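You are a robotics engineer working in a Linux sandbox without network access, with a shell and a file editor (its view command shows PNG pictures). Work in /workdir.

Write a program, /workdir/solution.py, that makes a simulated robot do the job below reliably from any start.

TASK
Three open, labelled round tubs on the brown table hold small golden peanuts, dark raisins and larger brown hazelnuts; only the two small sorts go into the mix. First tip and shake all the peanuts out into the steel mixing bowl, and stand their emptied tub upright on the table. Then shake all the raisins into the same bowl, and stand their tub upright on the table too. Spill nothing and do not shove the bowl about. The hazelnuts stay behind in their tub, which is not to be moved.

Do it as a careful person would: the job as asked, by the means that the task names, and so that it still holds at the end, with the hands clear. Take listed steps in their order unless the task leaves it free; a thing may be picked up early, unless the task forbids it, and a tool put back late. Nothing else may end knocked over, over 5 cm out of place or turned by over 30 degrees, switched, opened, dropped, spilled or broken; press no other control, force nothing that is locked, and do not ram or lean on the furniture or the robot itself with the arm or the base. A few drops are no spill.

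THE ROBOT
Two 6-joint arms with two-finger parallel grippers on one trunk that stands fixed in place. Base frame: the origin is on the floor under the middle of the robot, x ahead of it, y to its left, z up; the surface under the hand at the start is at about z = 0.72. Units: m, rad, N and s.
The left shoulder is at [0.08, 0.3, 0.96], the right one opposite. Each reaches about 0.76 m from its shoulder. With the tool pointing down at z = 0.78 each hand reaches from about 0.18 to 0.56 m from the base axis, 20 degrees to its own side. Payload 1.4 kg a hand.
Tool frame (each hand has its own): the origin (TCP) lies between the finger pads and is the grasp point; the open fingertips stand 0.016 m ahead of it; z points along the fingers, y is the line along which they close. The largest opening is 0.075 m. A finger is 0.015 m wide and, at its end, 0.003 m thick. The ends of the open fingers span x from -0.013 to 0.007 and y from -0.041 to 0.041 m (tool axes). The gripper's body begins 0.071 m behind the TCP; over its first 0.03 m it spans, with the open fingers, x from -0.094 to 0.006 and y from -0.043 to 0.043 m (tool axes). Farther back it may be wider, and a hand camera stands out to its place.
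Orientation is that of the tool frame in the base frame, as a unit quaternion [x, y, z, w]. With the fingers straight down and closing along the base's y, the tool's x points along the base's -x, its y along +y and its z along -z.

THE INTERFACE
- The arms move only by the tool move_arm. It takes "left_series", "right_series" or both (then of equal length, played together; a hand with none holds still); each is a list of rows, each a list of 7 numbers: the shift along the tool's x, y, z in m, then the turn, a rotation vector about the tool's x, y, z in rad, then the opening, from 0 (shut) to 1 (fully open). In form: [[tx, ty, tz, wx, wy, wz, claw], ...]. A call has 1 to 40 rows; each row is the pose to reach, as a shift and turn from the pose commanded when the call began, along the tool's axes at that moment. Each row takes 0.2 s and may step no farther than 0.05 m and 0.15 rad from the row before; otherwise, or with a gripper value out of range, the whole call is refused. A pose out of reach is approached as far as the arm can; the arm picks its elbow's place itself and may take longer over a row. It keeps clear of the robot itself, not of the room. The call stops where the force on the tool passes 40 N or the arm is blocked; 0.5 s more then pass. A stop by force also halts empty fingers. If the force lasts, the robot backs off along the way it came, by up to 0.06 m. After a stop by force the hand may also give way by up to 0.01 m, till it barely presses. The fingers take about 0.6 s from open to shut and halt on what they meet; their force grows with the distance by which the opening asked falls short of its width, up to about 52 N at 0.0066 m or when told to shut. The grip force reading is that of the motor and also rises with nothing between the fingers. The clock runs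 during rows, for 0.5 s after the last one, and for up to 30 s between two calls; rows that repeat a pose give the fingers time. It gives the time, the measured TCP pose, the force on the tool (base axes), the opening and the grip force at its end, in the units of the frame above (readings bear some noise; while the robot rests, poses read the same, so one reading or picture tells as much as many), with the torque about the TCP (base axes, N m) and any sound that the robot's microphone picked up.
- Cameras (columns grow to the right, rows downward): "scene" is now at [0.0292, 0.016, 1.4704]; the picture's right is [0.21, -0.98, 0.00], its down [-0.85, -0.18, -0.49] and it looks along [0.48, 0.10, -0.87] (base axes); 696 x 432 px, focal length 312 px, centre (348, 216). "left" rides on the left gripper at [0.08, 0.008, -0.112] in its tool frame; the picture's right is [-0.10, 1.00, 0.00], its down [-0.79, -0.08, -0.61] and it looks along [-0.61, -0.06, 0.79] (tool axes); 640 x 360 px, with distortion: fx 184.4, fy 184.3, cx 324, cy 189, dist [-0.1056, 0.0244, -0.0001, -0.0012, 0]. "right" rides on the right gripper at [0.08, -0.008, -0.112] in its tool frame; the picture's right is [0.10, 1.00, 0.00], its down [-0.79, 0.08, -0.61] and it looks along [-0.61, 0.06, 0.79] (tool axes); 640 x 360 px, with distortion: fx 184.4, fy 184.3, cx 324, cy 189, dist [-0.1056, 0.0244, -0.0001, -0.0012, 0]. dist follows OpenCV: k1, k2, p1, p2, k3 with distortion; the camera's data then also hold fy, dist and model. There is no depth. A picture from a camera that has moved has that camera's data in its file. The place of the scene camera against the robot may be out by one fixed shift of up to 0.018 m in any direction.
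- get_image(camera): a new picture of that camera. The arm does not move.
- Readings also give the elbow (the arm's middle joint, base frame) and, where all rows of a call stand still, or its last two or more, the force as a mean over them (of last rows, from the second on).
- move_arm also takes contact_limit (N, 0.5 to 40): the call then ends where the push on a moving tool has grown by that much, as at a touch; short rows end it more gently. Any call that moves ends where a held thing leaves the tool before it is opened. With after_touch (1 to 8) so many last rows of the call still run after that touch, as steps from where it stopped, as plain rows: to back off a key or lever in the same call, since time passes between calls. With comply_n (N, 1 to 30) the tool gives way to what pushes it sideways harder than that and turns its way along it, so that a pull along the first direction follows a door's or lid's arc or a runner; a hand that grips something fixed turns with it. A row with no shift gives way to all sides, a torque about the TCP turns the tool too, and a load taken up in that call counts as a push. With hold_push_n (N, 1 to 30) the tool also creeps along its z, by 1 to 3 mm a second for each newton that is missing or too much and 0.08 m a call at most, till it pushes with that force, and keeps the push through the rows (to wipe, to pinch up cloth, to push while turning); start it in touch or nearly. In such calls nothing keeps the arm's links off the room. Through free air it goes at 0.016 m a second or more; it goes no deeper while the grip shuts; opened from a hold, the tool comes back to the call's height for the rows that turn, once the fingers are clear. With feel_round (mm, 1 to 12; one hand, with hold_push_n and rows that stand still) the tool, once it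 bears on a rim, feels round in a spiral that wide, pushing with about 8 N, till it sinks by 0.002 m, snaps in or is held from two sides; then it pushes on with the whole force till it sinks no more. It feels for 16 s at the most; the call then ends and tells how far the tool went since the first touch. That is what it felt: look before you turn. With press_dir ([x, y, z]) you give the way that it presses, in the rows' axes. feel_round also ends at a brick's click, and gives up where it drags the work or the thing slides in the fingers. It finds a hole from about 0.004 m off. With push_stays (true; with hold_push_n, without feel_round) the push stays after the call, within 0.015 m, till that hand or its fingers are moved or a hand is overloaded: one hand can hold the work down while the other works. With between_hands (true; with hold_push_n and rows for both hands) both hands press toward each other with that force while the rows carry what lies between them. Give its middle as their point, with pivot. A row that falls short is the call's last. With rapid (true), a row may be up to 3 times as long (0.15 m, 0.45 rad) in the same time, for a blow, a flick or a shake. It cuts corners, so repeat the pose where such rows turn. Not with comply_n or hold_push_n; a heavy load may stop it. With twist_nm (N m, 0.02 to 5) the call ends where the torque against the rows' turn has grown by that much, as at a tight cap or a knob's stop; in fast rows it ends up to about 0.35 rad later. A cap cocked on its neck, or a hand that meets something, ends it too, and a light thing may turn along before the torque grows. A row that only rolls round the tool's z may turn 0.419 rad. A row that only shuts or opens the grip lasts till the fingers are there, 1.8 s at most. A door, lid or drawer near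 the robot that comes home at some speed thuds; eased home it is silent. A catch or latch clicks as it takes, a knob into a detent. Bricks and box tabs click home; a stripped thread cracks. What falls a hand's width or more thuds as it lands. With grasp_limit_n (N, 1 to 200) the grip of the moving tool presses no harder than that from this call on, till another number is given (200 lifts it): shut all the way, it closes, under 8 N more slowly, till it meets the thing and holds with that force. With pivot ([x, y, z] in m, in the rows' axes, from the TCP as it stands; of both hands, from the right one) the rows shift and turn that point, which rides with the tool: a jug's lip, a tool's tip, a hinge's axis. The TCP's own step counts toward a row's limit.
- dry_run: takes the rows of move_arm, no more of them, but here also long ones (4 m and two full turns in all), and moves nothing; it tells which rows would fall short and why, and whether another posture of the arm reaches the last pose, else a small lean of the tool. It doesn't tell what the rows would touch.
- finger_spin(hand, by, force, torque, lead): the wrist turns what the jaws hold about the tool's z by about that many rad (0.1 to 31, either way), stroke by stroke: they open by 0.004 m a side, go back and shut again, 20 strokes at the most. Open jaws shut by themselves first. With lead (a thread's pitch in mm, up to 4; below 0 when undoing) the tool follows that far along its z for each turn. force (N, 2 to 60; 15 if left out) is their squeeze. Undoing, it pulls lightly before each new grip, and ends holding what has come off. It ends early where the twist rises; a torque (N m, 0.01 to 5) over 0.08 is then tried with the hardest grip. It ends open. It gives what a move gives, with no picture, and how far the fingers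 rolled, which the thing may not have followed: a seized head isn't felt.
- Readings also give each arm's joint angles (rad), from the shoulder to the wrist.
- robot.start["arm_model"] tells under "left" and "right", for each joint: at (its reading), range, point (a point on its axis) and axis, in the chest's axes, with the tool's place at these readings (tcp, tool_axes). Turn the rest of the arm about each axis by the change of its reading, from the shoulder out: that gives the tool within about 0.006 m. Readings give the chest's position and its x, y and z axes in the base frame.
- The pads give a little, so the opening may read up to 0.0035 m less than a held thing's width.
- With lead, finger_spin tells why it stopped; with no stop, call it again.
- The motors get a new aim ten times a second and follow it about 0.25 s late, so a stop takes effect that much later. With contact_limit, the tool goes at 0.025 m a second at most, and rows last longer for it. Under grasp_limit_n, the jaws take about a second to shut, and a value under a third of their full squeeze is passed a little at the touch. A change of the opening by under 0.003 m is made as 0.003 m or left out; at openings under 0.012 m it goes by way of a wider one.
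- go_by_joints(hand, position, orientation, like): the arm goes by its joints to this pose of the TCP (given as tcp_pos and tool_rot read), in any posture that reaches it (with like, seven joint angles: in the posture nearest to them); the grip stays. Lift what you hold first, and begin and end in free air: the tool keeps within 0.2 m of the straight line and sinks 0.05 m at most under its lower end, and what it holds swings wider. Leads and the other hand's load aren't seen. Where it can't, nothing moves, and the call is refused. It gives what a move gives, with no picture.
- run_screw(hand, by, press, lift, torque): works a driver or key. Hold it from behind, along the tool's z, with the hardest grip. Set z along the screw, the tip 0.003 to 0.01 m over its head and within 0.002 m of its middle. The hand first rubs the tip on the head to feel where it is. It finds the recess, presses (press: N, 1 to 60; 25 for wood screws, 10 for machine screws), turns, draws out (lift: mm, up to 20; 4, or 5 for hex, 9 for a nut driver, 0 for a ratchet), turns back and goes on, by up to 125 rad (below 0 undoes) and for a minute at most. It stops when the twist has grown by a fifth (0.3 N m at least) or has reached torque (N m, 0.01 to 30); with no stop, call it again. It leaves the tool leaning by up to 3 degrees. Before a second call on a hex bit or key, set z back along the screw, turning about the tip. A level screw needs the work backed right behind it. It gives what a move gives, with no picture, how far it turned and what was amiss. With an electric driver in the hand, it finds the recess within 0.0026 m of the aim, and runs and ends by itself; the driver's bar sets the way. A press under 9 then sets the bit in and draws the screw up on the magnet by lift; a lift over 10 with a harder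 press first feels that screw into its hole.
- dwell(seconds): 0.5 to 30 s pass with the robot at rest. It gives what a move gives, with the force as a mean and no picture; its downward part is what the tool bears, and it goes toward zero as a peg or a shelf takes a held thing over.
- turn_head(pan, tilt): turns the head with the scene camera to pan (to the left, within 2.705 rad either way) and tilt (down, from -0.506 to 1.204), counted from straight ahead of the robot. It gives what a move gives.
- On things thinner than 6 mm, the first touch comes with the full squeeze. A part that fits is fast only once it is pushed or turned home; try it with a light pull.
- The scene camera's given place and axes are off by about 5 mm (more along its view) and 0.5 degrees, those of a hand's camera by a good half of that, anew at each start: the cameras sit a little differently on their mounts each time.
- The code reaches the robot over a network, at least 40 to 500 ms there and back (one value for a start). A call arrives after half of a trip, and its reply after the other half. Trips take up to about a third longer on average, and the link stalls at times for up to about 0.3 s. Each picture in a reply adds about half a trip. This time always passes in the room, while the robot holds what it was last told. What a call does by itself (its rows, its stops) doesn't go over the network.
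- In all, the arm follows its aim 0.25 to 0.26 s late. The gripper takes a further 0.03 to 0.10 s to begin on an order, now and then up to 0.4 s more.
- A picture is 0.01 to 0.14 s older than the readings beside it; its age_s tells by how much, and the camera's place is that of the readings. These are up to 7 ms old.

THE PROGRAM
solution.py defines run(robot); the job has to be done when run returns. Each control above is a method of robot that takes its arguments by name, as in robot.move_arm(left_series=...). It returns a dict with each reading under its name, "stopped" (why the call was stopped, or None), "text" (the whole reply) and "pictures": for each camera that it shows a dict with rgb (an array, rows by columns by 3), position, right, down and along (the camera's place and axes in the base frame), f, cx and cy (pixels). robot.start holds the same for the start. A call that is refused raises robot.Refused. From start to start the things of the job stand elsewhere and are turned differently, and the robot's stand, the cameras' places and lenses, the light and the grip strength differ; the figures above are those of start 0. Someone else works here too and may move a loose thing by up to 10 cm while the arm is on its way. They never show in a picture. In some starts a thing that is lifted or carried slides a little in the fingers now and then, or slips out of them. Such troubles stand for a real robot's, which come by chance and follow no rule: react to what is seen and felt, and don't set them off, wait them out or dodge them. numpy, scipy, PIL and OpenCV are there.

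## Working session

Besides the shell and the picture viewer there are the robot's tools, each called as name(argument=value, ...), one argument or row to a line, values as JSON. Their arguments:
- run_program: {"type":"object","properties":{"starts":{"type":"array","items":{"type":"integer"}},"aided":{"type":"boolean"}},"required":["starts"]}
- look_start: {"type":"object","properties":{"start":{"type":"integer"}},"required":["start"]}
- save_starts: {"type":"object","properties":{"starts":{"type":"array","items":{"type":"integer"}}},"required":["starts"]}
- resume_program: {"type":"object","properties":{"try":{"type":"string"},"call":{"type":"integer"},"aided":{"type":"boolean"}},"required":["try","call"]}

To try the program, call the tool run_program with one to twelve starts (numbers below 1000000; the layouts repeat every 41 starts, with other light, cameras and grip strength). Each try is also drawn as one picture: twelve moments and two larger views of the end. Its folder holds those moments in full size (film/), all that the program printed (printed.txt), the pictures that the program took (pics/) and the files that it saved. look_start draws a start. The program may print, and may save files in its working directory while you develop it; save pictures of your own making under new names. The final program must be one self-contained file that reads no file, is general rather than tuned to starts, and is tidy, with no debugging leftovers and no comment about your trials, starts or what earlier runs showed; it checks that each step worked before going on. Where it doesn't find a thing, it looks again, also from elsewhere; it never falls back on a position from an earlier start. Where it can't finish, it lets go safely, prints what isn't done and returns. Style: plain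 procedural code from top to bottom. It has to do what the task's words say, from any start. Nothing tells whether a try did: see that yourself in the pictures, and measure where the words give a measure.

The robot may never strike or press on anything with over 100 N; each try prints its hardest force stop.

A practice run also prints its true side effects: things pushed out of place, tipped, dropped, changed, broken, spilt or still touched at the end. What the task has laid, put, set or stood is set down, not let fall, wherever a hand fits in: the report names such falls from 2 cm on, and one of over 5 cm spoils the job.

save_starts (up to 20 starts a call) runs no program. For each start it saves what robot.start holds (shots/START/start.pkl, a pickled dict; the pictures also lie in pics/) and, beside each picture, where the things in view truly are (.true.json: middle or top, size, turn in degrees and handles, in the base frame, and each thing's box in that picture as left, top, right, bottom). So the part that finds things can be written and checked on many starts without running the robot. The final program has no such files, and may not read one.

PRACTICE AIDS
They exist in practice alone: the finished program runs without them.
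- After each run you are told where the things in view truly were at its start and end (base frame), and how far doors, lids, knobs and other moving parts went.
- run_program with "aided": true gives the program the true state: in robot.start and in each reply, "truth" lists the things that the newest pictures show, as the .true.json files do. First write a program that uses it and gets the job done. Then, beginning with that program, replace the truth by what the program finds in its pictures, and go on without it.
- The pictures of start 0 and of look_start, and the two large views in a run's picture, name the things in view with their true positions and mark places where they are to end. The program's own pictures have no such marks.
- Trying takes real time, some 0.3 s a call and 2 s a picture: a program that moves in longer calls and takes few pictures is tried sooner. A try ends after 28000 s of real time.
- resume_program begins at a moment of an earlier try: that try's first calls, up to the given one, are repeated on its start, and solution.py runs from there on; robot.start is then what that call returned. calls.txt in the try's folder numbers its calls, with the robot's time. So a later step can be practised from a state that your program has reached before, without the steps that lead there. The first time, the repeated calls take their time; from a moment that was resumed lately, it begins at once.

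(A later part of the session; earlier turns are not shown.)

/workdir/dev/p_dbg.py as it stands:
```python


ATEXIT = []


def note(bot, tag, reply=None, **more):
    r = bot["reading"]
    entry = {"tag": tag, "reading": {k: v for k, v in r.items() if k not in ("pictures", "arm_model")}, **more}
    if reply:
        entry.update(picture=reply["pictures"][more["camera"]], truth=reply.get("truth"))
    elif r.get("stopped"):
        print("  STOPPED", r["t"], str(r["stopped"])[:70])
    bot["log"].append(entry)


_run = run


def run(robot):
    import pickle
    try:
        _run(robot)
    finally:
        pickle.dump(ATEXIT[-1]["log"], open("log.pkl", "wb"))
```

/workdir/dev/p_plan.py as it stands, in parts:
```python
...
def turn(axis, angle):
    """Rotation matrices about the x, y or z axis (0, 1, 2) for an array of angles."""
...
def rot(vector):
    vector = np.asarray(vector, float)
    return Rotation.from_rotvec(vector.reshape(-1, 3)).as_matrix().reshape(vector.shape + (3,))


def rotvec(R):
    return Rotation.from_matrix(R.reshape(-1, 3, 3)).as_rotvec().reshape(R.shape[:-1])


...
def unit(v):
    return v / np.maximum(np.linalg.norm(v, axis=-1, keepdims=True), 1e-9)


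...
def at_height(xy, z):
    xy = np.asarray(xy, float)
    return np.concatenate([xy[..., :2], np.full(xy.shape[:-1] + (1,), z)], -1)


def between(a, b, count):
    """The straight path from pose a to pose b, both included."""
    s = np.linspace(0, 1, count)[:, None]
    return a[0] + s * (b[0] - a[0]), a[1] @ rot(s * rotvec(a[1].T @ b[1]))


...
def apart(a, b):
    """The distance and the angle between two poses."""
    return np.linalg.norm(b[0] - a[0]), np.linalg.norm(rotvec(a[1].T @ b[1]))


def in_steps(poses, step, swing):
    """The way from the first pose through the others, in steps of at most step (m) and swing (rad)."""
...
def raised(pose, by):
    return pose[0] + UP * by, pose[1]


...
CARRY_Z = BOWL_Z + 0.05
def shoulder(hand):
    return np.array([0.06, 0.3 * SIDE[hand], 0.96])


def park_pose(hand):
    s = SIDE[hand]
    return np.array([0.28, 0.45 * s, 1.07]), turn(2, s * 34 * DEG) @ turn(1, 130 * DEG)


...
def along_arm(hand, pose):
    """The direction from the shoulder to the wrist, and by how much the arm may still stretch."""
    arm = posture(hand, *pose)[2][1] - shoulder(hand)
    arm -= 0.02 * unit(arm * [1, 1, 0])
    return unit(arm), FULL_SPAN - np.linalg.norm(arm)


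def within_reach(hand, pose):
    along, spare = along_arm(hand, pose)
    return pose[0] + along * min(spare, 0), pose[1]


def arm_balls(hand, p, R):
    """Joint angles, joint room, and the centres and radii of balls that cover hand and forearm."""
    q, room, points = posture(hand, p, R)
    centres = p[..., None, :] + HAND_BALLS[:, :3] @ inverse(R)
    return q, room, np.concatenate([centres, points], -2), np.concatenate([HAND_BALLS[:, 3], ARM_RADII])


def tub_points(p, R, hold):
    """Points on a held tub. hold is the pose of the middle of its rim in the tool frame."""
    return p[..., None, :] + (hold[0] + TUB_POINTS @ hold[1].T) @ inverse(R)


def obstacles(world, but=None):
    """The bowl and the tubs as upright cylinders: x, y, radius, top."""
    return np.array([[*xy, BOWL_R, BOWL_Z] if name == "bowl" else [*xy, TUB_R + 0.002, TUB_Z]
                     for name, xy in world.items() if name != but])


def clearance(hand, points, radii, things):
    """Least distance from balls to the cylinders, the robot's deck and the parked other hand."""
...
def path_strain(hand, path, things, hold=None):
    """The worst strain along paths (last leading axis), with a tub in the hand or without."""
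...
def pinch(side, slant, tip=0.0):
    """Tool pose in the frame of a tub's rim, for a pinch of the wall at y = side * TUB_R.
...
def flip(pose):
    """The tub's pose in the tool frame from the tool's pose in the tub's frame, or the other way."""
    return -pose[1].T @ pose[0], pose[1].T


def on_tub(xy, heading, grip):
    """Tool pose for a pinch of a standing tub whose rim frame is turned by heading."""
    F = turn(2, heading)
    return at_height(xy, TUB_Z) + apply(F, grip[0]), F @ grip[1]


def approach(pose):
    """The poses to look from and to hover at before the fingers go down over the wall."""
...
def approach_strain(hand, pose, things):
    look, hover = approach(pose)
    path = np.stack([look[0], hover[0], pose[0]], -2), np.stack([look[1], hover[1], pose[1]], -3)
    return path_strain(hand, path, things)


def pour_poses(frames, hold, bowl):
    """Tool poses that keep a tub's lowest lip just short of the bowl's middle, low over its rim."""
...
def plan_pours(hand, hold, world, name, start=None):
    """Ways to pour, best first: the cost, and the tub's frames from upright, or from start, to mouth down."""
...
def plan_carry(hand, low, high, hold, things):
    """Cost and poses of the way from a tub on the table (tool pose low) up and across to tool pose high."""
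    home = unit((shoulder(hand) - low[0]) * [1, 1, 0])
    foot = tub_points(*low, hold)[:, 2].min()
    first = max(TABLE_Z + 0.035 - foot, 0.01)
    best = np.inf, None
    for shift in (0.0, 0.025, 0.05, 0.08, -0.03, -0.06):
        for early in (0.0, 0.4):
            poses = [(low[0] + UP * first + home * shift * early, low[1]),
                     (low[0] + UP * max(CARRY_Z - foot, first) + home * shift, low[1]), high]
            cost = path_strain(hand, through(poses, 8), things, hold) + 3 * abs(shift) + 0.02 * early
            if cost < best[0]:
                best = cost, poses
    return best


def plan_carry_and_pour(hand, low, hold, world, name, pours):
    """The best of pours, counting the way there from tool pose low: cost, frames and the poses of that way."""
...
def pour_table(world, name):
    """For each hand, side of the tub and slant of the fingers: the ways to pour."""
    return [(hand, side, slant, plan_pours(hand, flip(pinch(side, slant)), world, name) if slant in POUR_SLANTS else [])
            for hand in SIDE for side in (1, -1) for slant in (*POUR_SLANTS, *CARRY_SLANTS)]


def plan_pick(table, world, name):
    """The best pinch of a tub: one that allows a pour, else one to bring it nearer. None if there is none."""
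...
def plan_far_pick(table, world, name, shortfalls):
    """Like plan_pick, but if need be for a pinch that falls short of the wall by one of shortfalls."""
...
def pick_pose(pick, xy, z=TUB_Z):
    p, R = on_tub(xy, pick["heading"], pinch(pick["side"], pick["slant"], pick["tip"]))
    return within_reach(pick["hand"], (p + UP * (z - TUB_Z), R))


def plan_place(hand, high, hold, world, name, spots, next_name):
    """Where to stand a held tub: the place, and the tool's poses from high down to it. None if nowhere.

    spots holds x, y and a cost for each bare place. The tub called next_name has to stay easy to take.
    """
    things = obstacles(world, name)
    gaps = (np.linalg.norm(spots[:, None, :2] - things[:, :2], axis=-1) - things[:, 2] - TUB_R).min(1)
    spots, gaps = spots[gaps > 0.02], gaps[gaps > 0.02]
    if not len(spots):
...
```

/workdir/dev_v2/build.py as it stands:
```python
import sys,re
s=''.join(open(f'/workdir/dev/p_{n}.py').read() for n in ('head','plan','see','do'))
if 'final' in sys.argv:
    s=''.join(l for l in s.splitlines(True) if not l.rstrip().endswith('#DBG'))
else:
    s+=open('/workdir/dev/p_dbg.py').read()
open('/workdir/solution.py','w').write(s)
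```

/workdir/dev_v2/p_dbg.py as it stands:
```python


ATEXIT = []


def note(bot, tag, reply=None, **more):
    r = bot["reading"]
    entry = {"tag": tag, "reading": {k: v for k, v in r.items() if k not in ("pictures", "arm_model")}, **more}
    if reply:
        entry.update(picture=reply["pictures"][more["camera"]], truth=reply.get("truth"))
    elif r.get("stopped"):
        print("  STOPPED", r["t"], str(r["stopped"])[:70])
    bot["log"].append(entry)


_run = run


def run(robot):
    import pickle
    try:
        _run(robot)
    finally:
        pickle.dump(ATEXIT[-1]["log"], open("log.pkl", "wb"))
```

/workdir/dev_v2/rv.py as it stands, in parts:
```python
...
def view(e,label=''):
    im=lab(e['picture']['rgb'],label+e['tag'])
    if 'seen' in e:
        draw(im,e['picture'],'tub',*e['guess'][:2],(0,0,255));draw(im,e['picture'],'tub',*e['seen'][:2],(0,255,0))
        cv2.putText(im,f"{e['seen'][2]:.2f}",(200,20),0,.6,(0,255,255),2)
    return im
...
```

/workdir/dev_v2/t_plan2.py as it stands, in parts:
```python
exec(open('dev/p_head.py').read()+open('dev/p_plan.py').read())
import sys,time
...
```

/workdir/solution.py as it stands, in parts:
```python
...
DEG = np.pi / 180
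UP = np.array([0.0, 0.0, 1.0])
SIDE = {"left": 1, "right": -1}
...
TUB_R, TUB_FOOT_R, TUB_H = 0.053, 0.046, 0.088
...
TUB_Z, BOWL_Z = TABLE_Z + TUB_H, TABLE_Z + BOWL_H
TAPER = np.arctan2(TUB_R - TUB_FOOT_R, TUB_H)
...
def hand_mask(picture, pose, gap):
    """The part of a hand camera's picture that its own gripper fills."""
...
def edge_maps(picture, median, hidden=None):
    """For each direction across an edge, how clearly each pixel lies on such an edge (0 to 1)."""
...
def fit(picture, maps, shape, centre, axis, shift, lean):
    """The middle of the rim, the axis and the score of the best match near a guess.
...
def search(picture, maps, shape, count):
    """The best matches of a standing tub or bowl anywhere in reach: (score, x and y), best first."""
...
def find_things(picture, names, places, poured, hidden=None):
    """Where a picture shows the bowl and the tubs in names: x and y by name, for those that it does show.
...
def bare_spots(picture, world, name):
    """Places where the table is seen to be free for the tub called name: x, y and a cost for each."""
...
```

```bash
cd /workdir && python3 - <<'E'
import re
s=open('dev/p_plan.py').read()
old=s[s.index('def plan_place('):]
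new='''def plan_place(hand, now, hold, world, name, spots, next_name):
    """Where to stand a held tub: the place, and the tool's poses from now to just over it. None if nowhere.

    spots holds x, y and a cost for each bare place. The tub called next_name has to stay easy to take.
    """
    things = obstacles(world, name)
    gaps = (np.linalg.norm(spots[:, None, :2] - things[:, :2], axis=-1) - things[:, 2] - TUB_R).min(1)
    spots, gaps = spots[gaps > 0.02], gaps[gaps > 0.02]
    if not len(spots):
        return None
    foot = tub_points(*now, hold)[:, 2].min()
    high = now if foot > BOWL_Z else (now[0] + UP * (CARRY_Z - foot) + 0.04 * homeward(hand, now), now[1])
    reach = spots[:, :2] - shoulder(hand)[:2]
    headings = np.arctan2(reach[:, 1], reach[:, 0])[:, None] + np.arange(-96, 97, 12) * DEG
    p, R = on_tub(spots[:, None, :2], headings, flip(hold))
    cost = approach_strain(hand, (p, R), things) + 0.1 * np.linalg.norm(rotvec(R @ now[1].T), axis=-1)
    cost += (spots[:, 2] + 2 * np.exp(-(gaps - 0.02) / 0.015)
             + 1.5 * np.linalg.norm(spots[:, :2] - world[name], axis=-1))[:, None]
    table = pour_table({**world, name: np.array([9.0, 9.0])}, next_name) if next_name else None
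    best, tried = None, []
    for i in np.argsort(cost.min(1)):
        j = cost[i].argmin()
        if len(tried) == (16 if next_name == name else 8) or not np.isfinite(cost[i, j]):
            break
        if any(np.linalg.norm(spots[i, :2] - other) < 0.05 for other in tried):
            continue
        tried.append(spots[i, :2])
        low = p[i, j], R[i, j]
        carry_cost, poses = plan_carry(hand, low, high, hold, things)
        if foot < BOWL_Z - 0.04 and np.linalg.norm(spots[i, :2] - world[name]) < 0.15:
            # A short way is better made just over the table, where a tub that slips has not far to fall.
            slide_cost = path_strain(hand, between(now, raised(low, 0.035), 8), things, hold) - 2
            if slide_cost < carry_cost:
                carry_cost, poses = slide_cost, [raised(low, 0.035)]
        total = cost[i, j] + 0.5 * carry_cost
        if next_name and np.isfinite(total):
            pick = plan_pick(table, {**world, name: spots[i, :2]}, next_name)
            total += pick["cost"] if pick else 20
        if total < (best["cost"] if best else np.inf):
            best = {"cost": total, "xy": spots[i, :2], "heading": headings[i, j], "poses": poses[::-1]}
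    return best
'''
s=s.replace(old,new)
s=s.replace('''def park_pose(hand):''','''def homeward(hand, pose):
    """The level direction from the tool to its shoulder."""
    return unit((shoulder(hand) - pose[0]) * [1, 1, 0])


def park_pose(hand):''')
s=s.replace('''    home = unit((shoulder(hand) - low[0]) * [1, 1, 0])
''','''    home = homeward(hand, low)
''')
open('dev/p_plan.py','w').write(s)
E
cat > dev/p_do.py <<'E'


# ---------------------------------------------------------------- moving

FULL_GAP, PINCH_GAP = 0.075, 0.064


class Hitch(Exception):
    """A step has not worked."""


def pose_of(bot, hand):
    reading = bot["reading"]
    return np.array(reading[hand + "_tcp_pos"]), Rotation.from_quat(reading[hand + "_tool_rot"]).as_matrix()


def holds_wall(bot, hand):
    return bot["gap"][hand] == 0 and 0.0015 < bot["reading"][hand + "_finger_gap"] < 0.02


def play(bot, hand, poses, gaps):
    """Command one row for each pose, and return the number of the row at which the call ended."""
    p0, R0 = bot["aim"][hand]
    rows = np.array([[*R0.T @ (p - p0), *rotvec(R0.T @ R), gap / FULL_GAP] for (p, R), gap in zip(poses, gaps)])
    bot["reading"] = bot["robot"].move_arm(**{hand + "_series": rows.tolist()})
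    note(bot, "move", hand=hand, goal=poses[-1])  #DBG
    remarks = [str(value) for key, value in bot["reading"].items() if key == "stopped" or "out of reach" in key]
    row = re.search(r"row (\d+)", " ".join(remarks))
    bot["aim"][hand] = pose_of(bot, hand) if row else poses[-1]
    return int(row[1]) if row else len(rows)


def glide(bot, hand, poses, step=0.02, swing=0.08):
    """Go straight from pose to pose, passing over what is out of reach."""
    ahead = in_steps([bot["aim"][hand], *(within_reach(hand, (p + bot["trim"], R)) for p, R in poses)], step, swing)
    snags = 0
    while ahead:
        lead = in_steps([bot["aim"][hand], ahead[0]], 0.048, 0.12)[:-1]
        rows = (lead + ahead)[:40]
        ahead = ahead[max(play(bot, hand, rows, [bot["gap"][hand]] * len(rows)) - len(lead), 1):]
        stop = bot["reading"]["stopped"] or ""
        if bot["gap"][hand] == 0 and not holds_wall(bot, hand):
            raise Hitch("the tub is not in the fingers")
        # An arm that only lags, or a tub that has only slid in the fingers, is no reason to give up.
        snags += bool(stop)
        if snags > 2 or "force" in stop or "outside" in stop:
            raise Hitch(stop)


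def settle(bot):
    bot["reading"] = bot["robot"].dwell(seconds=0.6)


def reach(bot, hand, poses, step, within):
    """Glide, then trim the command by what the soft joints have missed of the last pose."""
    glide(bot, hand, poses, step)
    goal = within_reach(hand, poses[-1])
    for _ in range(3):
        settle(bot)
        miss = goal[0] - pose_of(bot, hand)[0]
        note(bot, "settled", hand=hand, goal=goal)  #DBG
        along, spare = along_arm(hand, goal)
        if spare < 0.014:
            # A small correction along an arm that is nearly stretched would throw the hand up or down.
            miss -= along * (miss @ along)
        if np.linalg.norm(miss) < within:
            break
        bot["trim"] = np.clip(bot["trim"] + miss, -0.025, 0.025)
        glide(bot, hand, [goal], 0.01)
    if apart(pose_of(bot, hand), goal)[0] > within + 0.015:
        raise Hitch("the arm does not get where it is sent")


def swing_to(bot, hand, pose):
    """Go by the joints to a pose high over the table."""
    bot["trim"] = np.zeros(3)
    try:
        bot["reading"] = bot["robot"].go_by_joints(hand=hand, position=pose[0].tolist(),
                                                   orientation=Rotation.from_matrix(pose[1]).as_quat().tolist())
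        note(bot, "joints", hand=hand, goal=pose)  #DBG
        bot["aim"][hand] = pose_of(bot, hand) if bot["reading"]["stopped"] else pose
    except bot["robot"].Refused:
        print("REFUSED joints")  #DBG
        glide(bot, hand, [pose], 0.03, 0.12)
    if bot["reading"]["stopped"]:
        raise Hitch(bot["reading"]["stopped"])


def set_gap(bot, hand, gap, sink=0.0):
    """Open or shut the fingers slowly, so that they don't fling the tub, while the hand goes down by sink."""
    bot["gap"][hand] = gap
    for _ in range(4):
        now = min(bot["reading"][hand + "_finger_gap"], FULL_GAP)
        shares = np.append(np.linspace(0, 1, max(int(abs(gap - now) / 0.0032), 1) + 1)[1:], 1)
        play(bot, hand, [raised(bot["aim"][hand], -sink * share) for share in shares], now + shares * (gap - now))
        sink = 0.0
        if not bot["reading"]["stopped"]:
            break


def park(bot, hand):
    """Lift the empty hand clear of the table and take it out of the scene camera's view."""
    if bot["gap"][hand] == 0:
        set_gap(bot, hand, PINCH_GAP)
    p, R = pose_of(bot, hand)
    if np.linalg.norm(p - park_pose(hand)[0]) < 0.05:
        return
    if p[2] < 0.95:
        inward = homeward(hand, (p, R)) * (np.linalg.norm(shoulder(hand) - p) > 0.55)
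        way = [approach((p, R))[1]] if p[2] < BOWL_Z + 0.02 else []
        glide(bot, hand, [*way, (at_height(p + 0.04 * inward, 0.98), R)], 0.03)
    swing_to(bot, hand, park_pose(hand))


# ---------------------------------------------------------------- looking

TUBS = ("peanuts", "raisins", "hazelnuts")
VIEWS = (("scene", 0.0, 0.95), ("scene", 0.35, 0.8), ("scene", -0.35, 1.1), ("left", 0, 0), ("right", 0, 0))


def snap(bot, camera):
    """A picture, and the part of it that the hand which carries the camera fills."""
    settle(bot)
    reply = bot["robot"].get_image(camera=camera)
    note(bot, bot.get("tag"), reply=reply, camera=camera)  #DBG
    picture = reply["pictures"][camera]
    if camera == "scene":
        return {**picture, "position": picture["position"] + at_height(bot["shift"], 0)}, None
    return picture, hand_mask(picture, pose_of(bot, camera), bot["reading"][camera + "_finger_gap"])


def survey(bot):
    """Park the hands and find the bowl and the tubs, from more views if need be. Returns the names found."""
    for hand in SIDE:
        park(bot, hand)
    found = {}
    bot["tag"] = "survey"  #DBG
    for camera, pan, tilt in VIEWS:
        if camera == "scene":
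            bot["reading"] = bot["robot"].turn_head(pan=pan, tilt=tilt)
        else:
            swing_to(bot, camera, (np.array([0.34, 0.2 * SIDE[camera], 0.99]), turn(1, 160 * DEG)))
        picture, hidden = snap(bot, camera)
        if camera != "scene":
            park(bot, camera)
        elif not pan:
            bot["overview"] = picture
        for name, xy in find_things(picture, TUBS, bot["world"], bot["poured"], hidden).items():
            if name not in found and all(np.linalg.norm(xy - other) > 0.09 for other in found.values()):
                found[name] = xy
        if len(found) == 1 + len(TUBS):
            break
    print("  survey", camera, pan, {k[:3]: v.round(2).tolist() for k, v in found.items()}) if pan or len(found) < 4 else 0  #DBG
    bot["world"].update(found)
    return set(found)


def watch(bot, but):
    """Follow what has been moved, as far as the scene camera sees past the arm. Returns the names moved."""
    world = bot["world"]
    bot["tag"] = "watch"  #DBG
    found = find_things(snap(bot, "scene")[0], [name for name in TUBS if name in world and name != but],
                        world, bot["poured"])
    moved = {name: xy for name, xy in found.items() if 0.025 < np.linalg.norm(xy - world[name]) < 0.15}
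    print("  MOVED", {k: (v - world[k]).round(3).tolist() for k, v in moved.items()}) if moved else 0  #DBG
    world.update(moved)
    return set(moved)


def correct_scene(bot, error):
    """Take up the scene camera's error of place, as a hand camera has measured it from near."""
    bot["shift"] = bot["shift"] + error
    bot["world"].update({name: xy + error for name, xy in bot["world"].items()})
    bot["overview"]["position"] = bot["overview"]["position"] + at_height(error, 0)


def see_tub(bot, hand, guess, axis, shift, lean, least):
    """The middle of the rim of a standing tub near guess, and its axis, as the hand's camera sees them.

    The tub stands upright, so its seeming lean is the error of the hand's reading; that is taken out of its place.
    """
    picture, hidden = snap(bot, hand)
    p, _ = pose_of(bot, hand)
    guess = p + rot(np.cross(UP, axis)) @ (guess - p)
    bot["log"][-1].update(guess=(guess, axis))  #DBG
    centre, axis, score = fit(picture, edge_maps(picture, 5, hidden), "tub", guess, axis, shift, lean)
    bot["log"][-1].update(seen=(centre, axis, score))  #DBG
    if score < least:
        raise Hitch("the tub is not where it was seen")
    return p + rot(np.cross(axis, UP)) @ (centre - p), axis


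def see_hold(bot, hand):
    """Measure anew how the tub lies in the fingers. Returns the picture and its edge maps."""
    picture, hidden = snap(bot, hand)
    maps = edge_maps(picture, 5, hidden)
    p, R = pose_of(bot, hand)
    in_tool = {**picture, "position": R.T @ (picture["position"] - p),
               **{way: R.T @ picture[way] for way in ("right", "down", "along")}}
    centre, frame = bot["hold"]
    side = np.sign(centre[1])
    # The wall runs through the jaws, so the tub is free only to slide along them and turn between them.
    centre[1] = side * (TUB_R - 0.004)
    axis = unit(frame[:, 2] * [1, 0, 1] + [0, side * TAPER, 0])
    bot["log"][-1].update(guess=(p + R @ centre, R @ axis))  #DBG
    centre, axis, score = fit(in_tool, maps, "tub", centre, axis, [0.008, 0.003, 0.008], [2 * DEG, 7 * DEG])
    bot["log"][-1].update(seen=(p + R @ centre, R @ axis, score))  #DBG
    x = unit(np.cross([0, 1, 0], axis))
    bot["hold"] = centre, np.stack([x, np.cross(axis, x), axis], -1)
    return picture, maps


def hold_is_poor(bot, hand):
    """Whether the fingers have only the brim. The more of the curved wall they have, the wider they stand."""
    return 3 * bot["reading"][hand + "_finger_gap"] - flip(bot["hold"])[0][2] < 0.023


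# ---------------------------------------------------------------- the steps of the job


def go_and_look(bot, name):
    """Bring a hand near a tub and measure it. Returns the pinch to make, the middle of the rim and the axis."""
    world = bot["world"]
    table = pour_table(world, name)
    pick = plan_far_pick(table, world, name, (0.01, 0.02, 0.035))
    if not pick:
        raise Hitch("no hand reaches the tub")
    hand = pick["hand"]
    look, _ = approach(pick_pose(pick, world[name]))
    swing_to(bot, hand, (look[0] + UP * 0.08 + 0.03 * homeward(hand, look), look[1]))
    bot["gap"][hand] = PINCH_GAP
    glide(bot, hand, [look])
    if watch(bot, name):
        raise Hitch("something has been moved")
    bot["tag"] = "look"  #DBG
    centre, axis = see_tub(bot, hand, at_height(world[name], TUB_Z), UP, 0.018, 3 * DEG, 0.42)
    error = centre[:2] - world[name]
    if np.linalg.norm(error) > 0.025:
        # Either the tub has been moved or the scene camera is off. A second survey tells which.
        before = world[name]
        if name in survey(bot) and np.linalg.norm(world[name] - before) < 0.012:
            correct_scene(bot, error)
        print("  error", error.round(3), "now", (world[name] - centre[:2]).round(3), "shift", bot["shift"].round(3))  #DBG
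        raise Hitch("the tub is not where it was seen")
    correct_scene(bot, error)
    table = [row for row in table if row[:3] == (hand, pick["side"], pick["slant"])]
    pick = plan_far_pick(table, world, name, (0.008, 0.016))
    if not pick:
        raise Hitch("the hand does not reach the tub")
    print(name, hand, pick["side"], *(f"{k} {pick[k] / DEG:.0f}" for k in ("slant", "tip", "heading")), f"{pick['cost']:.1f}")  #DBG
    return pick, centre, axis


def take(bot, name):
    """Pinch a tub's wall and lift it off the table. Returns the hand."""
    pick, centre, axis = go_and_look(bot, name)
    hand = pick["hand"]
    reach(bot, hand, approach(pick_pose(pick, centre, centre[2])), 0.015, 0.005)
    bot["tag"] = "hover"  #DBG
    centre, axis = see_tub(bot, hand, centre, unit(0.7 * axis + 0.3 * UP), 0.007, 2 * DEG, 0.26)
    pose = pick_pose(pick, centre, centre[2])
    reach(bot, hand, [pose], 0.015, 0.003)
    bot["tag"] = "in"; see_tub(bot, hand, centre, axis, 0.006, 2 * DEG, 0)  #DBG
    bot["taken"] = name, pose
    bot["hold"] = flip(pinch(pick["side"], pick["slant"]))
    set_gap(bot, hand, 0.0, 0.032 * (1 - np.cos(pick["tip"])))
    peek(bot, hand, "shut")  #DBG
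    if not holds_wall(bot, hand):
        raise Hitch("the fingers have missed the tub's wall")
    reach(bot, hand, [(pose[0] + UP * 0.028 + 0.01 * homeward(hand, pose), pose[1])], 0.008, 0.01)
    bot["tag"] = "lift"  #DBG
    see_hold(bot, hand)
    if hold_is_poor(bot, hand):
        raise Hitch("the fingers hold only the brim")
    return hand


def carry_to_bowl(bot, hand, name):
    """Bring the tub upright over the bowl. Returns the frames of the pour, or None if this hold allows none."""
    for _ in range(3):
        pours = plan_pours(hand, bot["hold"], bot["world"], name)
        _, frames, poses = plan_carry_and_pour(hand, pose_of(bot, hand), bot["hold"], bot["world"], name, pours)
        if poses is None:
            break
        reach(bot, hand, poses[:2], 0.015, 0.008)
        glide(bot, hand, poses[2:])
        if "bowl" not in watch(bot, name):
            return frames
    return None


def pour(bot, hand, name, frames):
    """Tip the tub and shake it out over the bowl, then bring it upright again."""
    world = bot["world"]
    trail = list(zip(*pour_poses(frames, bot["hold"], world["bowl"])[:2]))
    trail = trail[:np.argmax(frames[:, 2, 2] < np.cos(48 * DEG))]
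    try:
        glide(bot, hand, trail[::2] + trail[-1:])
        bot["tag"] = "half"  #DBG
        picture, maps = see_hold(bot, hand)
        bowl, _, score = fit(picture, maps, "bowl", at_height(world["bowl"], BOWL_Z), UP, [0.02, 0.02, 0.006], 3 * DEG)
        bot["log"][-1].update(bowl=(bowl, score, world["bowl"]))  #DBG
        if score > 0.38:
            world["bowl"] = bowl[:2]
        elif score < 0.3 or np.linalg.norm(bowl[:2] - world["bowl"]) > 0.03:
            raise Hitch("the bowl is not where it was seen")
        pours = plan_pours(hand, bot["hold"], world, name, bot["aim"][hand][1] @ bot["hold"][1])
        if not pours or hold_is_poor(bot, hand):
            raise Hitch("the tub has slid too far in the fingers")
        frames = pours[0][1][::2]
        p, R, _ = pour_poses(frames, bot["hold"], world["bowl"])
        trail += list(zip(p, R))
        bot["poured"].append(name)
        shake = np.where(np.arange(len(p)) % 2, -0.03, 0.012) * (frames[:, 2, 2] < np.cos(95 * DEG))
        glide(bot, hand, list(zip(p + shake[:, None] * frames[:, :, 2], R)), 0.048)
        peek(bot, hand, "tipped")  #DBG
        glide(bot, hand, [(p[-1] + by * frames[-1, :, 2], R[-1]) for by in [0] + [-0.032, 0.012] * 7 + [-0.015]], 0.048)
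        peek(bot, hand, "shaken")  #DBG
    finally:
        now = np.argmin([apart(pose_of(bot, hand), pose)[1] for pose in trail])
        glide(bot, hand, [raised(pose, 0.012) for pose in trail[max(now - 3, 0)::-3] + trail[:1]], 0.03, 0.12)


def lower_and_release(bot, hand, pose):
    """Lower the tub till the table stops it, which should be at pose, then open and draw the hand away."""
    bot["trim"] = np.zeros(3)
    glide(bot, hand, [raised(pose, 0.04), raised(pose, 0.022)], 0.008)
    stalls = 0
    for _ in range(14):
        before = pose_of(bot, hand)[0][2] - pose[0][2]
        play(bot, hand, [raised(bot["aim"][hand], -by) for by in (0.003, 0.006)], [0, 0])
        height = pose_of(bot, hand)[0][2] - pose[0][2]
        peek(bot, hand, "lower")  #DBG
        stalls = stalls + 1 if before - height < 0.0025 else 0
        if stalls >= (1 if height < 0.004 else 2 if height < 0.02 else 3) or height < -0.025 or bot["reading"]["stopped"]:
            break
    if height > 0.035:
        raise Hitch("the tub does not come down to the table")
    set_gap(bot, hand, PINCH_GAP)
    peek(bot, hand, "open")  #DBG
    look, hover = approach(raised(pose, max(height, 0) + 0.01))
    glide(bot, hand, [hover, look], 0.015)
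    peek(bot, hand, "left")  #DBG


def put_down(bot, hand):
    """Stand the held tub on a bare part of the table, and strike it off the list if it is seen to be empty."""
    world, name = bot["world"], bot["taken"][0]
    waiting = [other for other in bot["to do"] if other in world and (other != name or name not in bot["poured"])]
    bot["tag"] = "back"  #DBG
    see_hold(bot, hand)
    place = plan_place(hand, pose_of(bot, hand), bot["hold"], world, name,
                       bare_spots(bot["overview"], world, name), waiting[0] if waiting else None)
    if not place:
        raise Hitch("there is no free place for the tub")
    print("  place", place["xy"].round(2), f"{place['cost']:.1f}", len(place["poses"]))  #DBG
    glide(bot, hand, place["poses"][:-1] + [raised(place["poses"][-1], 0.005)])
    bot["tag"] = "down"  #DBG
    picture, _ = see_hold(bot, hand)
    if name in bot["poured"] and name in bot["to do"]:
        bot["to do"].remove(name)
    lower_and_release(bot, hand, on_tub(place["xy"], place["heading"], flip(bot["hold"])))
    world[name] = place["xy"]


def put_back(bot, hand):
    """Stand the held tub where it was taken up."""
    name, (p, R) = bot["taken"]
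    home = homeward(hand, (p, R))
    # A tub that tilted in the pinch has swung its foot outward; the hand makes up for that where it has room.
    for nearer in np.linspace(0.07 * abs(R[2, 1]), 0, 5):
        if clearance(hand, *arm_balls(hand, p + nearer * home, R)[2:], obstacles(bot["world"], name)) > 0.012:
            break
    now = pose_of(bot, hand)
    if np.linalg.norm((now[0] - p)[:2]) > 0.04:
        height = max(now[0][2], CARRY_Z + TUB_H)
        glide(bot, hand, [(at_height(now[0], height), now[1]), (at_height(p + 0.05 * home, height), R)])
    lower_and_release(bot, hand, (p + nearer * home, R))


def empty_tub(bot, name):
    """One go at a tub: find it, take it, pour it out and stand it down."""
    missing = {"bowl", name} - survey(bot)
    if missing:
        raise Hitch("not found: " + ", ".join(sorted(missing)))
    hand = take(bot, name)
    frames = carry_to_bowl(bot, hand, name)
    if frames is not None:
        pour(bot, hand, name, frames)
    put_down(bot, hand)


def let_go(bot):
    """Stand down what a hand still holds, and take the hands away from the table."""
    for hand in SIDE:
        for stand_down in (put_down, put_back, put_back):
            try:
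                if holds_wall(bot, hand):
                    stand_down(bot, hand)
                park(bot, hand)
                break
            except (Hitch, bot["robot"].Refused) as why:
                print(f"The {hand} hand could not be cleared at once: {why}")


def run(robot):
    bot = {"robot": robot, "reading": robot.start, "gap": {hand: FULL_GAP for hand in SIDE}, "trim": np.zeros(3),
           "world": {}, "shift": np.zeros(2), "to do": ["peanuts", "raisins"], "poured": []}
    bot["aim"] = {hand: pose_of(bot, hand) for hand in SIDE}
    bot["log"] = []  #DBG
    ATEXIT.append(bot)  #DBG
    for _ in range(12):
        try:
            if bot["to do"]:
                empty_tub(bot, bot["to do"][0])
            else:
                for name in sorted({"bowl", *TUBS} - survey(bot)):
                    print(f"Not seen standing at the end: {name}")
                return
        except (Hitch, robot.Refused) as why:
            print(f"Starting over: {why}")
            let_go(bot)
    let_go(bot)
    print("Not done:", ", ".join(f"emptying the tub of {name}" for name in bot["to do"]) or "the last look")
E
cat >> dev/p_dbg.py <<'E'


def peek(bot, hand, tag):
    note(bot, tag, reply=bot["robot"].get_image(camera=hand), camera=hand)
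E
python3 dev/build.py && python3 -c "import ast;ast.parse(open('solution.py').read())" && python3 -m pyflakes solution.py 2>&1 | head
```

```text
python3.13: No module named pyflakes
```

run_program(
  starts=[24,8,14,12,26,3,5,19],
  aided=true,
)

```text
start 24: the program ran to its end; ended at 351 s after 236 calls; force stops 0; side effects: none; picture: runs/016_start24/film.png
truly, at the start (base frame, m): tub of peanuts middle [0.777, 0.041, 0.764], turned -4.0 degrees; steel mixing bowl middle [0.491, 0.102, 0.77], turned 143.0 degrees; brown table top [0.778, 0.38, 0.72], turned -90.0 degrees; tub of raisins middle [0.766, 0.193, 0.764], turned -122.0 degrees; tub of hazelnuts middle [0.78, 0.377, 0.764], turned -90.0 degrees; flour scoop middle [0.77, -0.143, 0.736], turned -90.0 degrees
truly, at the end (base frame, m): tub of peanuts middle [0.53, 0.37, 0.764], turned -16.0 degrees; steel mixing bowl middle [0.464, 0.1, 0.77], turned 147.0 degrees; brown table top [0.778, 0.38, 0.72], turned -90.0 degrees; tub of raisins middle [0.555, 0.597, 0.764], turned -55.0 degrees
truly, parts that move: right box latch turns from 0 (shut) to 80 (open) degrees: 0 at the start, 0 to 0 on the way, 0 at the end; storage box handle turns from 0 (shut) to 180 (open) degrees: -0 at the start, -0 to -0 on the way, -0 at the end; left box latch turns from 0 (shut) to 80 (open) degrees: 0 at the start, 0 to 0 on the way, 0 at the end
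peanuts left 1 slant 44 tip 48 heading 44 8.9
  STOPPED 35.2 stopped in row 16 (left hand): the arm was blocked (hand on something 
Starting over: the fingers hold only the brim
  place [0.59 0.32] 2.1 3
peanuts left -1 slant 54 tip 0 heading 356 1.5
  STOPPED 122.7 stopped in row 11 (left hand): the held thing left the tool; the comma
Starting over: the tub is not in the fingers
peanuts left 1 slant 54 tip 0 heading 8 1.4
  place [0.53 0.37] 3.4 3
raisins left -1 slant 54 tip 30 heading 304 2.5
  place [0.56 0.59] 0.8 3

start 8: the program ran to its end; ended at 245 s after 149 calls; force stops 0; side effects: none; picture: runs/016_start8/film.png
truly, at the start (base frame, m): tub of peanuts middle [0.773, -0.035, 0.764], turned -100.0 degrees; steel mixing bowl middle [0.439, 0.077, 0.77], turned 102.0 degrees; brown table top [0.728, 0.38, 0.72], turned -90.0 degrees; tub of raisins middle [0.687, 0.103, 0.764], turned 178.0 degrees; tub of hazelnuts middle [0.776, 0.32, 0.764], turned -90.0 degrees; flour scoop middle [0.766, -0.2, 0.736], turned -90.0 degrees; clear tub middle [0.7, 0.589, 0.747], turned -90.0 degrees
truly, at the end (base frame, m): tub of peanuts middle [0.614, -0.141, 0.764], turned -64.0 degrees; steel mixing bowl middle [0.439, 0.077, 0.77], turned 102.0 degrees; brown table top [0.728, 0.38, 0.72], turned -90.0 degrees; tub of raisins middle [0.583, 0.272, 0.764], turned -130.0 degrees
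truly, parts that move: kitchen scale tare button slides from 0 (shut) to 2 (open) mm: -0 at the start, -0 to -0 on the way, -0 at the end; right box latch turns from 0 (shut) to 80 (open) degrees: 0 at the start, 0 to 0 on the way, 0 at the end
peanuts right -1 slant 54 tip 48 heading 324 5.3
  place [ 0.62 -0.13] 2.8 3
raisins left -1 slant 54 tip 8 heading 308 1.8
  place [0.57 0.28] 0.7 3

start 14: the program ran to its end; ended at 246 s after 149 calls; force stops 0; side effects: none; picture: runs/016_start14/film.png
truly, at the start (base frame, m): tub of peanuts middle [0.609, -0.076, 0.764], turned -13.0 degrees; steel mixing bowl middle [0.477, 0.241, 0.77], turned -4.0 degrees; brown table top [0.778, 0.33, 0.72], turned -90.0 degrees; tub of raisins middle [0.768, 0.014, 0.764], turned 40.0 degrees; tub of hazelnuts middle [0.78, 0.327, 0.764], turned -90.0 degrees; flour scoop middle [0.77, -0.193, 0.736], turned -90.0 degrees; clear tub middle [0.75, 0.539, 0.747], turned -90.0 degrees
truly, at the end (base frame, m): tub of peanuts middle [0.491, -0.12, 0.764], turned -37.0 degrees; steel mixing bowl middle [0.477, 0.241, 0.77], turned -4.0 degrees; brown table top [0.778, 0.33, 0.72], turned -90.0 degrees; tub of raisins middle [0.603, 0.014, 0.764], turned 9.0 degrees
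truly, parts that move: right box latch turns from 0 (shut) to 80 (open) degrees: 0 at the start, 0 to 0 on the way, 0 at the end; kitchen scale tare button slides from 0 (shut) to 2 (open) mm: -0 at the start, -0 to -0 on the way, -0 at the end
peanuts left 1 slant 54 tip 16 heading 8 1.7
  place [ 0.48 -0.11] 6.1 3
raisins left 1 slant 54 tip 48 heading 36 5.4
  place [0.59 0.02] 0.9 3

start 12: the program ran to its end; ended at 344 s after 191 calls; force stops 0; side effects: none; picture: runs/016_start12/film.png
truly, at the start (base frame, m): tub of peanuts middle [0.711, -0.114, 0.764], turned 74.0 degrees; steel mixing bowl middle [0.524, 0.192, 0.77], turned 140.0 degrees; brown table top [0.728, 0.33, 0.72], turned -90.0 degrees; tub of raisins middle [0.754, 0.086, 0.764], turned 44.0 degrees; flour scoop middle [0.72, -0.282, 0.736], turned -90.0 degrees; tub of hazelnuts middle [0.73, 0.238, 0.764], turned -90.0 degrees; clear tub middle [0.7, 0.539, 0.747], turned -90.0 degrees
truly, at the end (base frame, m): tub of peanuts middle [0.51, -0.062, 0.764], turned 78.0 degrees; steel mixing bowl middle [0.524, 0.192, 0.77], turned 140.0 degrees; brown table top [0.728, 0.33, 0.72], turned -90.0 degrees; tub of raisins middle [0.578, 0.425, 0.764], turned 19.0 degrees
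truly, parts that move: kitchen scale tare button slides from 0 (shut) to 2 (open) mm: -0 at the start, -0 to -0 on the way, -0 at the end; right box latch turns from 0 (shut) to 80 (open) degrees: 0 at the start, 0 to 0 on the way, 0 at the end; storage box handle turns from 0 (shut) to 180 (open) degrees: -0 at the start, -0 to -0 on the way, -0 at the end; left box latch turns from 0 (shut) to 80 (open) degrees: 0 at the start, 0 to 0 on the way, 0 at the end
peanuts right -1 slant 54 tip 24 heading 328 5.9
  place [ 0.59 -0.04] 0.9 1
peanuts left 1 slant 54 tip 8 heading 348 1.7
  place [ 0.5  -0.07] 6.7 3
raisins left 1 slant 54 tip 36 heading 44 5.3
  place [0.57 0.43] 1.1 3

start 26: the program ran to its end; ended at 350 s after 237 calls; force stops 0; side effects: none; picture: runs/016_start26/film.png
truly, at the start (base frame, m): tub of peanuts middle [0.709, -0.07, 0.764], turned -39.0 degrees; steel mixing bowl middle [0.547, -0.189, 0.77], turned 41.0 degrees; brown table top [0.564, 0.253, 0.72], turned -45.0 degrees; tub of raisins middle [0.74, 0.157, 0.764], turned -62.0 degrees; clear tub middle [0.397, 0.381, 0.747], turned -45.0 degrees; storage box lid middle [0.503, 0.488, 0.843], turned -45.0 degrees; right box latch middle [0.592, 0.399, 0.835], turned to 0.0 degrees (shut 0.0, open 80.0); tub of hazelnuts middle [0.583, 0.238, 0.764], turned -45.0 degrees; storage box middle [0.503, 0.488, 0.78], turned -45.0 degrees; storage box handle middle [0.523, 0.507, 0.849], turned to -0.0 degrees (shut 0.0, open 180.0); left box latch middle [0.415, 0.576, 0.835], turned to 0.0 degrees (shut 0.0, open 80.0); spoon middle [0.3, 0.542, 0.769], turned 139.0 degrees; bowl middle [0.276, 0.564, 0.756], turned -45.0 degrees; hazelnuts tub lid middle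 [0.721, 0.354, 0.724], turned -45.0 degrees; small zip bag middle [0.383, 0.64, 0.722]; small zip bag middle [0.376, 0.648, 0.725]
truly, at the end (base frame, m): tub of peanuts middle [0.379, 0.222, 0.764], turned 37.0 degrees; steel mixing bowl middle [0.542, -0.193, 0.77], turned 46.0 degrees; brown table top [0.564, 0.253, 0.72], turned -45.0 degrees; tub of raisins middle [0.501, 0.097, 0.764], turned -84.0 degrees; left box latch middle [0.415, 0.576, 0.835], turned to 0.0 degrees (shut 0.0, open 80.0); storage box lid middle [0.503, 0.488, 0.843], turned -45.0 degrees; storage box handle middle [0.523, 0.507, 0.849], turned to -0.0 degrees (shut 0.0, open 180.0); spoon middle [0.3, 0.542, 0.769], turned 139.0 degrees; bowl middle [0.276, 0.564, 0.756], turned -45.0 degrees; clear tub middle [0.397, 0.381, 0.747], turned -45.0 degrees; small zip bag middle [0.204, 0.464, 0.722]; storage box middle [0.503, 0.488, 0.78], turned -45.0 degrees; right box latch middle [0.592, 0.399, 0.835], turned to 0.0 degrees (shut 0.0, open 80.0); small zip bag middle [0.376, 0.648, 0.725]; nut pouch middle [0.181, 0.721, 0.736]
truly, parts that move: right box latch turns from 0 (shut) to 80 (open) degrees: 0 at the start, 0 to 0 on the way, 0 at the end; storage box handle turns from 0 (shut) to 180 (open) degrees: -0 at the start, -0 to -0 on the way, -0 at the end; left box latch turns from 0 (shut) to 80 (open) degrees: 0 at the start, 0 to 0 on the way, 0 at the end; kitchen scale tare button slides from 0 (shut) to 2 (open) mm: -0 at the start, -0 to -0 on the way, -0 at the end
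peanuts right 1 slant 0 tip 42 heading 92 8.2
  STOPPED 34.1 stopped in row 10 (right hand): the held thing left the tool; the comm
  STOPPED 35.7 stopped in row 4 (right hand): the held thing left the tool; the comma
  STOPPED 36.8 stopped in row 1 (right hand): the held thing left the tool; the comma
  place [0.39 0.11] 3.5 3
peanuts right -1 slant 54 tip 0 heading 28 1.4
  place [0.38 0.22] 8.7 3
raisins left -1 slant 0 tip 42 heading 268 7.6
  place [0.51 0.08] 2.3 3
raisins right -1 slant 54 tip 0 heading 12 1.4
  place [0.5 0.1] 0.7 3

start 3: the program ran to its end; ended at 242 s after 153 calls; force stops 0; side effects: none; picture: runs/016_start3/film.png
truly, at the start (base frame, m): tub of peanuts middle [0.612, -0.08, 0.764], turned -90.0 degrees; steel mixing bowl middle [0.405, 0.06, 0.77], turned 158.0 degrees; brown table top [0.728, 0.33, 0.72], turned -90.0 degrees; tub of raisins middle [0.745, 0.027, 0.764], turned -6.0 degrees; tub of hazelnuts middle [0.694, 0.27, 0.764], turned -90.0 degrees; flour scoop middle [0.684, -0.25, 0.736], turned -90.0 degrees; clear tub middle [0.7, 0.539, 0.747], turned -90.0 degrees; clear tub middle [0.814, -0.28, 0.747], turned 0.0 degrees
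truly, at the end (base frame, m): tub of peanuts middle [0.551, -0.149, 0.764], turned -102.0 degrees; steel mixing bowl middle [0.405, 0.06, 0.77], turned 158.0 degrees; tub of raisins middle [0.646, 0.115, 0.764], turned 4.0 degrees
truly, parts that move: right box latch turns from 0 (shut) to 80 (open) degrees: 0 at the start, 0 to 0 on the way, 0 at the end; kitchen scale tare button slides from 0 (shut) to 2 (open) mm: -0 at the start, -0 to -0 on the way, -0 at the end
  error [-0.027  0.01 ] now [0. 0.] shift [-0.027  0.01 ]
Starting over: the tub is not where it was seen
peanuts right 1 slant 54 tip 0 heading 52 1.4
  place [ 0.54 -0.14] 4.4 3
raisins left -1 slant 54 tip 42 heading 284 3.7
  place [0.65 0.11] 0.9 3

start 5: the program ran to its end; ended at 282 s after 146 calls; force stops 0; side effects: none; picture: runs/016_start5/film.png
truly, at the start (base frame, m): tub of peanuts middle [0.728, -0.011, 0.764], turned -83.0 degrees; steel mixing bowl middle [0.451, 0.193, 0.77], turned 111.0 degrees; brown table top [0.728, 0.33, 0.72], turned -90.0 degrees; tub of raisins middle [0.76, 0.179, 0.764], turned 178.0 degrees; tub of hazelnuts middle [0.73, 0.334, 0.764], turned -90.0 degrees; flour scoop middle [0.72, -0.186, 0.736], turned -90.0 degrees; clear tub middle [0.7, 0.539, 0.747], turned -90.0 degrees
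truly, at the end (base frame, m): tub of peanuts middle [0.568, -0.008, 0.764], turned -47.0 degrees; steel mixing bowl middle [0.451, 0.193, 0.77], turned 112.0 degrees; brown table top [0.728, 0.33, 0.72], turned -90.0 degrees; tub of raisins middle [0.569, 0.46, 0.764], turned -119.0 degrees
truly, parts that move: right box latch turns from 0 (shut) to 80 (open) degrees: 0 at the start, 0 to 0 on the way, 0 at the end; storage box handle turns from 0 (shut) to 180 (open) degrees: -0 at the start, -0 to -0 on the way, -0 at the end; kitchen scale tare button slides from 0 (shut) to 2 (open) mm: -0 at the start, -0 to -0 on the way, -0 at the end; left box latch turns from 0 (shut) to 80 (open) degrees: 0 at the start, 0 to 0 on the way, 0 at the end
peanuts left -1 slant 54 tip 42 heading 280 3.9
  place [ 0.56 -0.01] 3.7 3
raisins left -1 slant 54 tip 30 heading 304 3.0
  place [0.56 0.46] 0.7 3

start 19: the program ran to its end; ended at 232 s after 147 calls; force stops 0; side effects: none; picture: runs/016_start19/film.png
truly, at the start (base frame, m): tub of peanuts middle [0.621, -0.13, 0.764], turned -169.0 degrees; steel mixing bowl middle [0.526, 0.233, 0.77], turned -40.0 degrees; brown table top [0.778, 0.33, 0.72], turned -90.0 degrees; tub of raisins middle [0.761, 0.097, 0.764], turned -160.0 degrees; tub of hazelnuts middle [0.78, 0.321, 0.764], turned -90.0 degrees; flour scoop middle [0.77, -0.199, 0.736], turned -90.0 degrees
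truly, at the end (base frame, m): tub of peanuts middle [0.549, -0.009, 0.764], turned -154.0 degrees; steel mixing bowl middle [0.526, 0.233, 0.77], turned -40.0 degrees; brown table top [0.778, 0.33, 0.72], turned -90.0 degrees; tub of raisins middle [0.588, 0.477, 0.764], turned -77.0 degrees
truly, parts that move: right box latch turns from 0 (shut) to 80 (open) degrees: 0 at the start, 0 to 0 on the way, 0 at the end; kitchen scale tare button slides from 0 (shut) to 2 (open) mm: -0 at the start, -0 to -0 on the way, -0 at the end; storage box handle turns from 0 (shut) to 180 (open) degrees: -0 at the start, -0 to -0 on the way, -0 at the end; left box latch turns from 0 (shut) to 80 (open) degrees: 0 at the start, 0 to 0 on the way, 0 at the end
peanuts left -1 slant 54 tip 30 heading 272 2.7
  place [ 0.54 -0.01] 5.5 3
raisins left -1 slant 54 tip 36 heading 292 3.8
  place [0.59 0.49] 0.9 3
```

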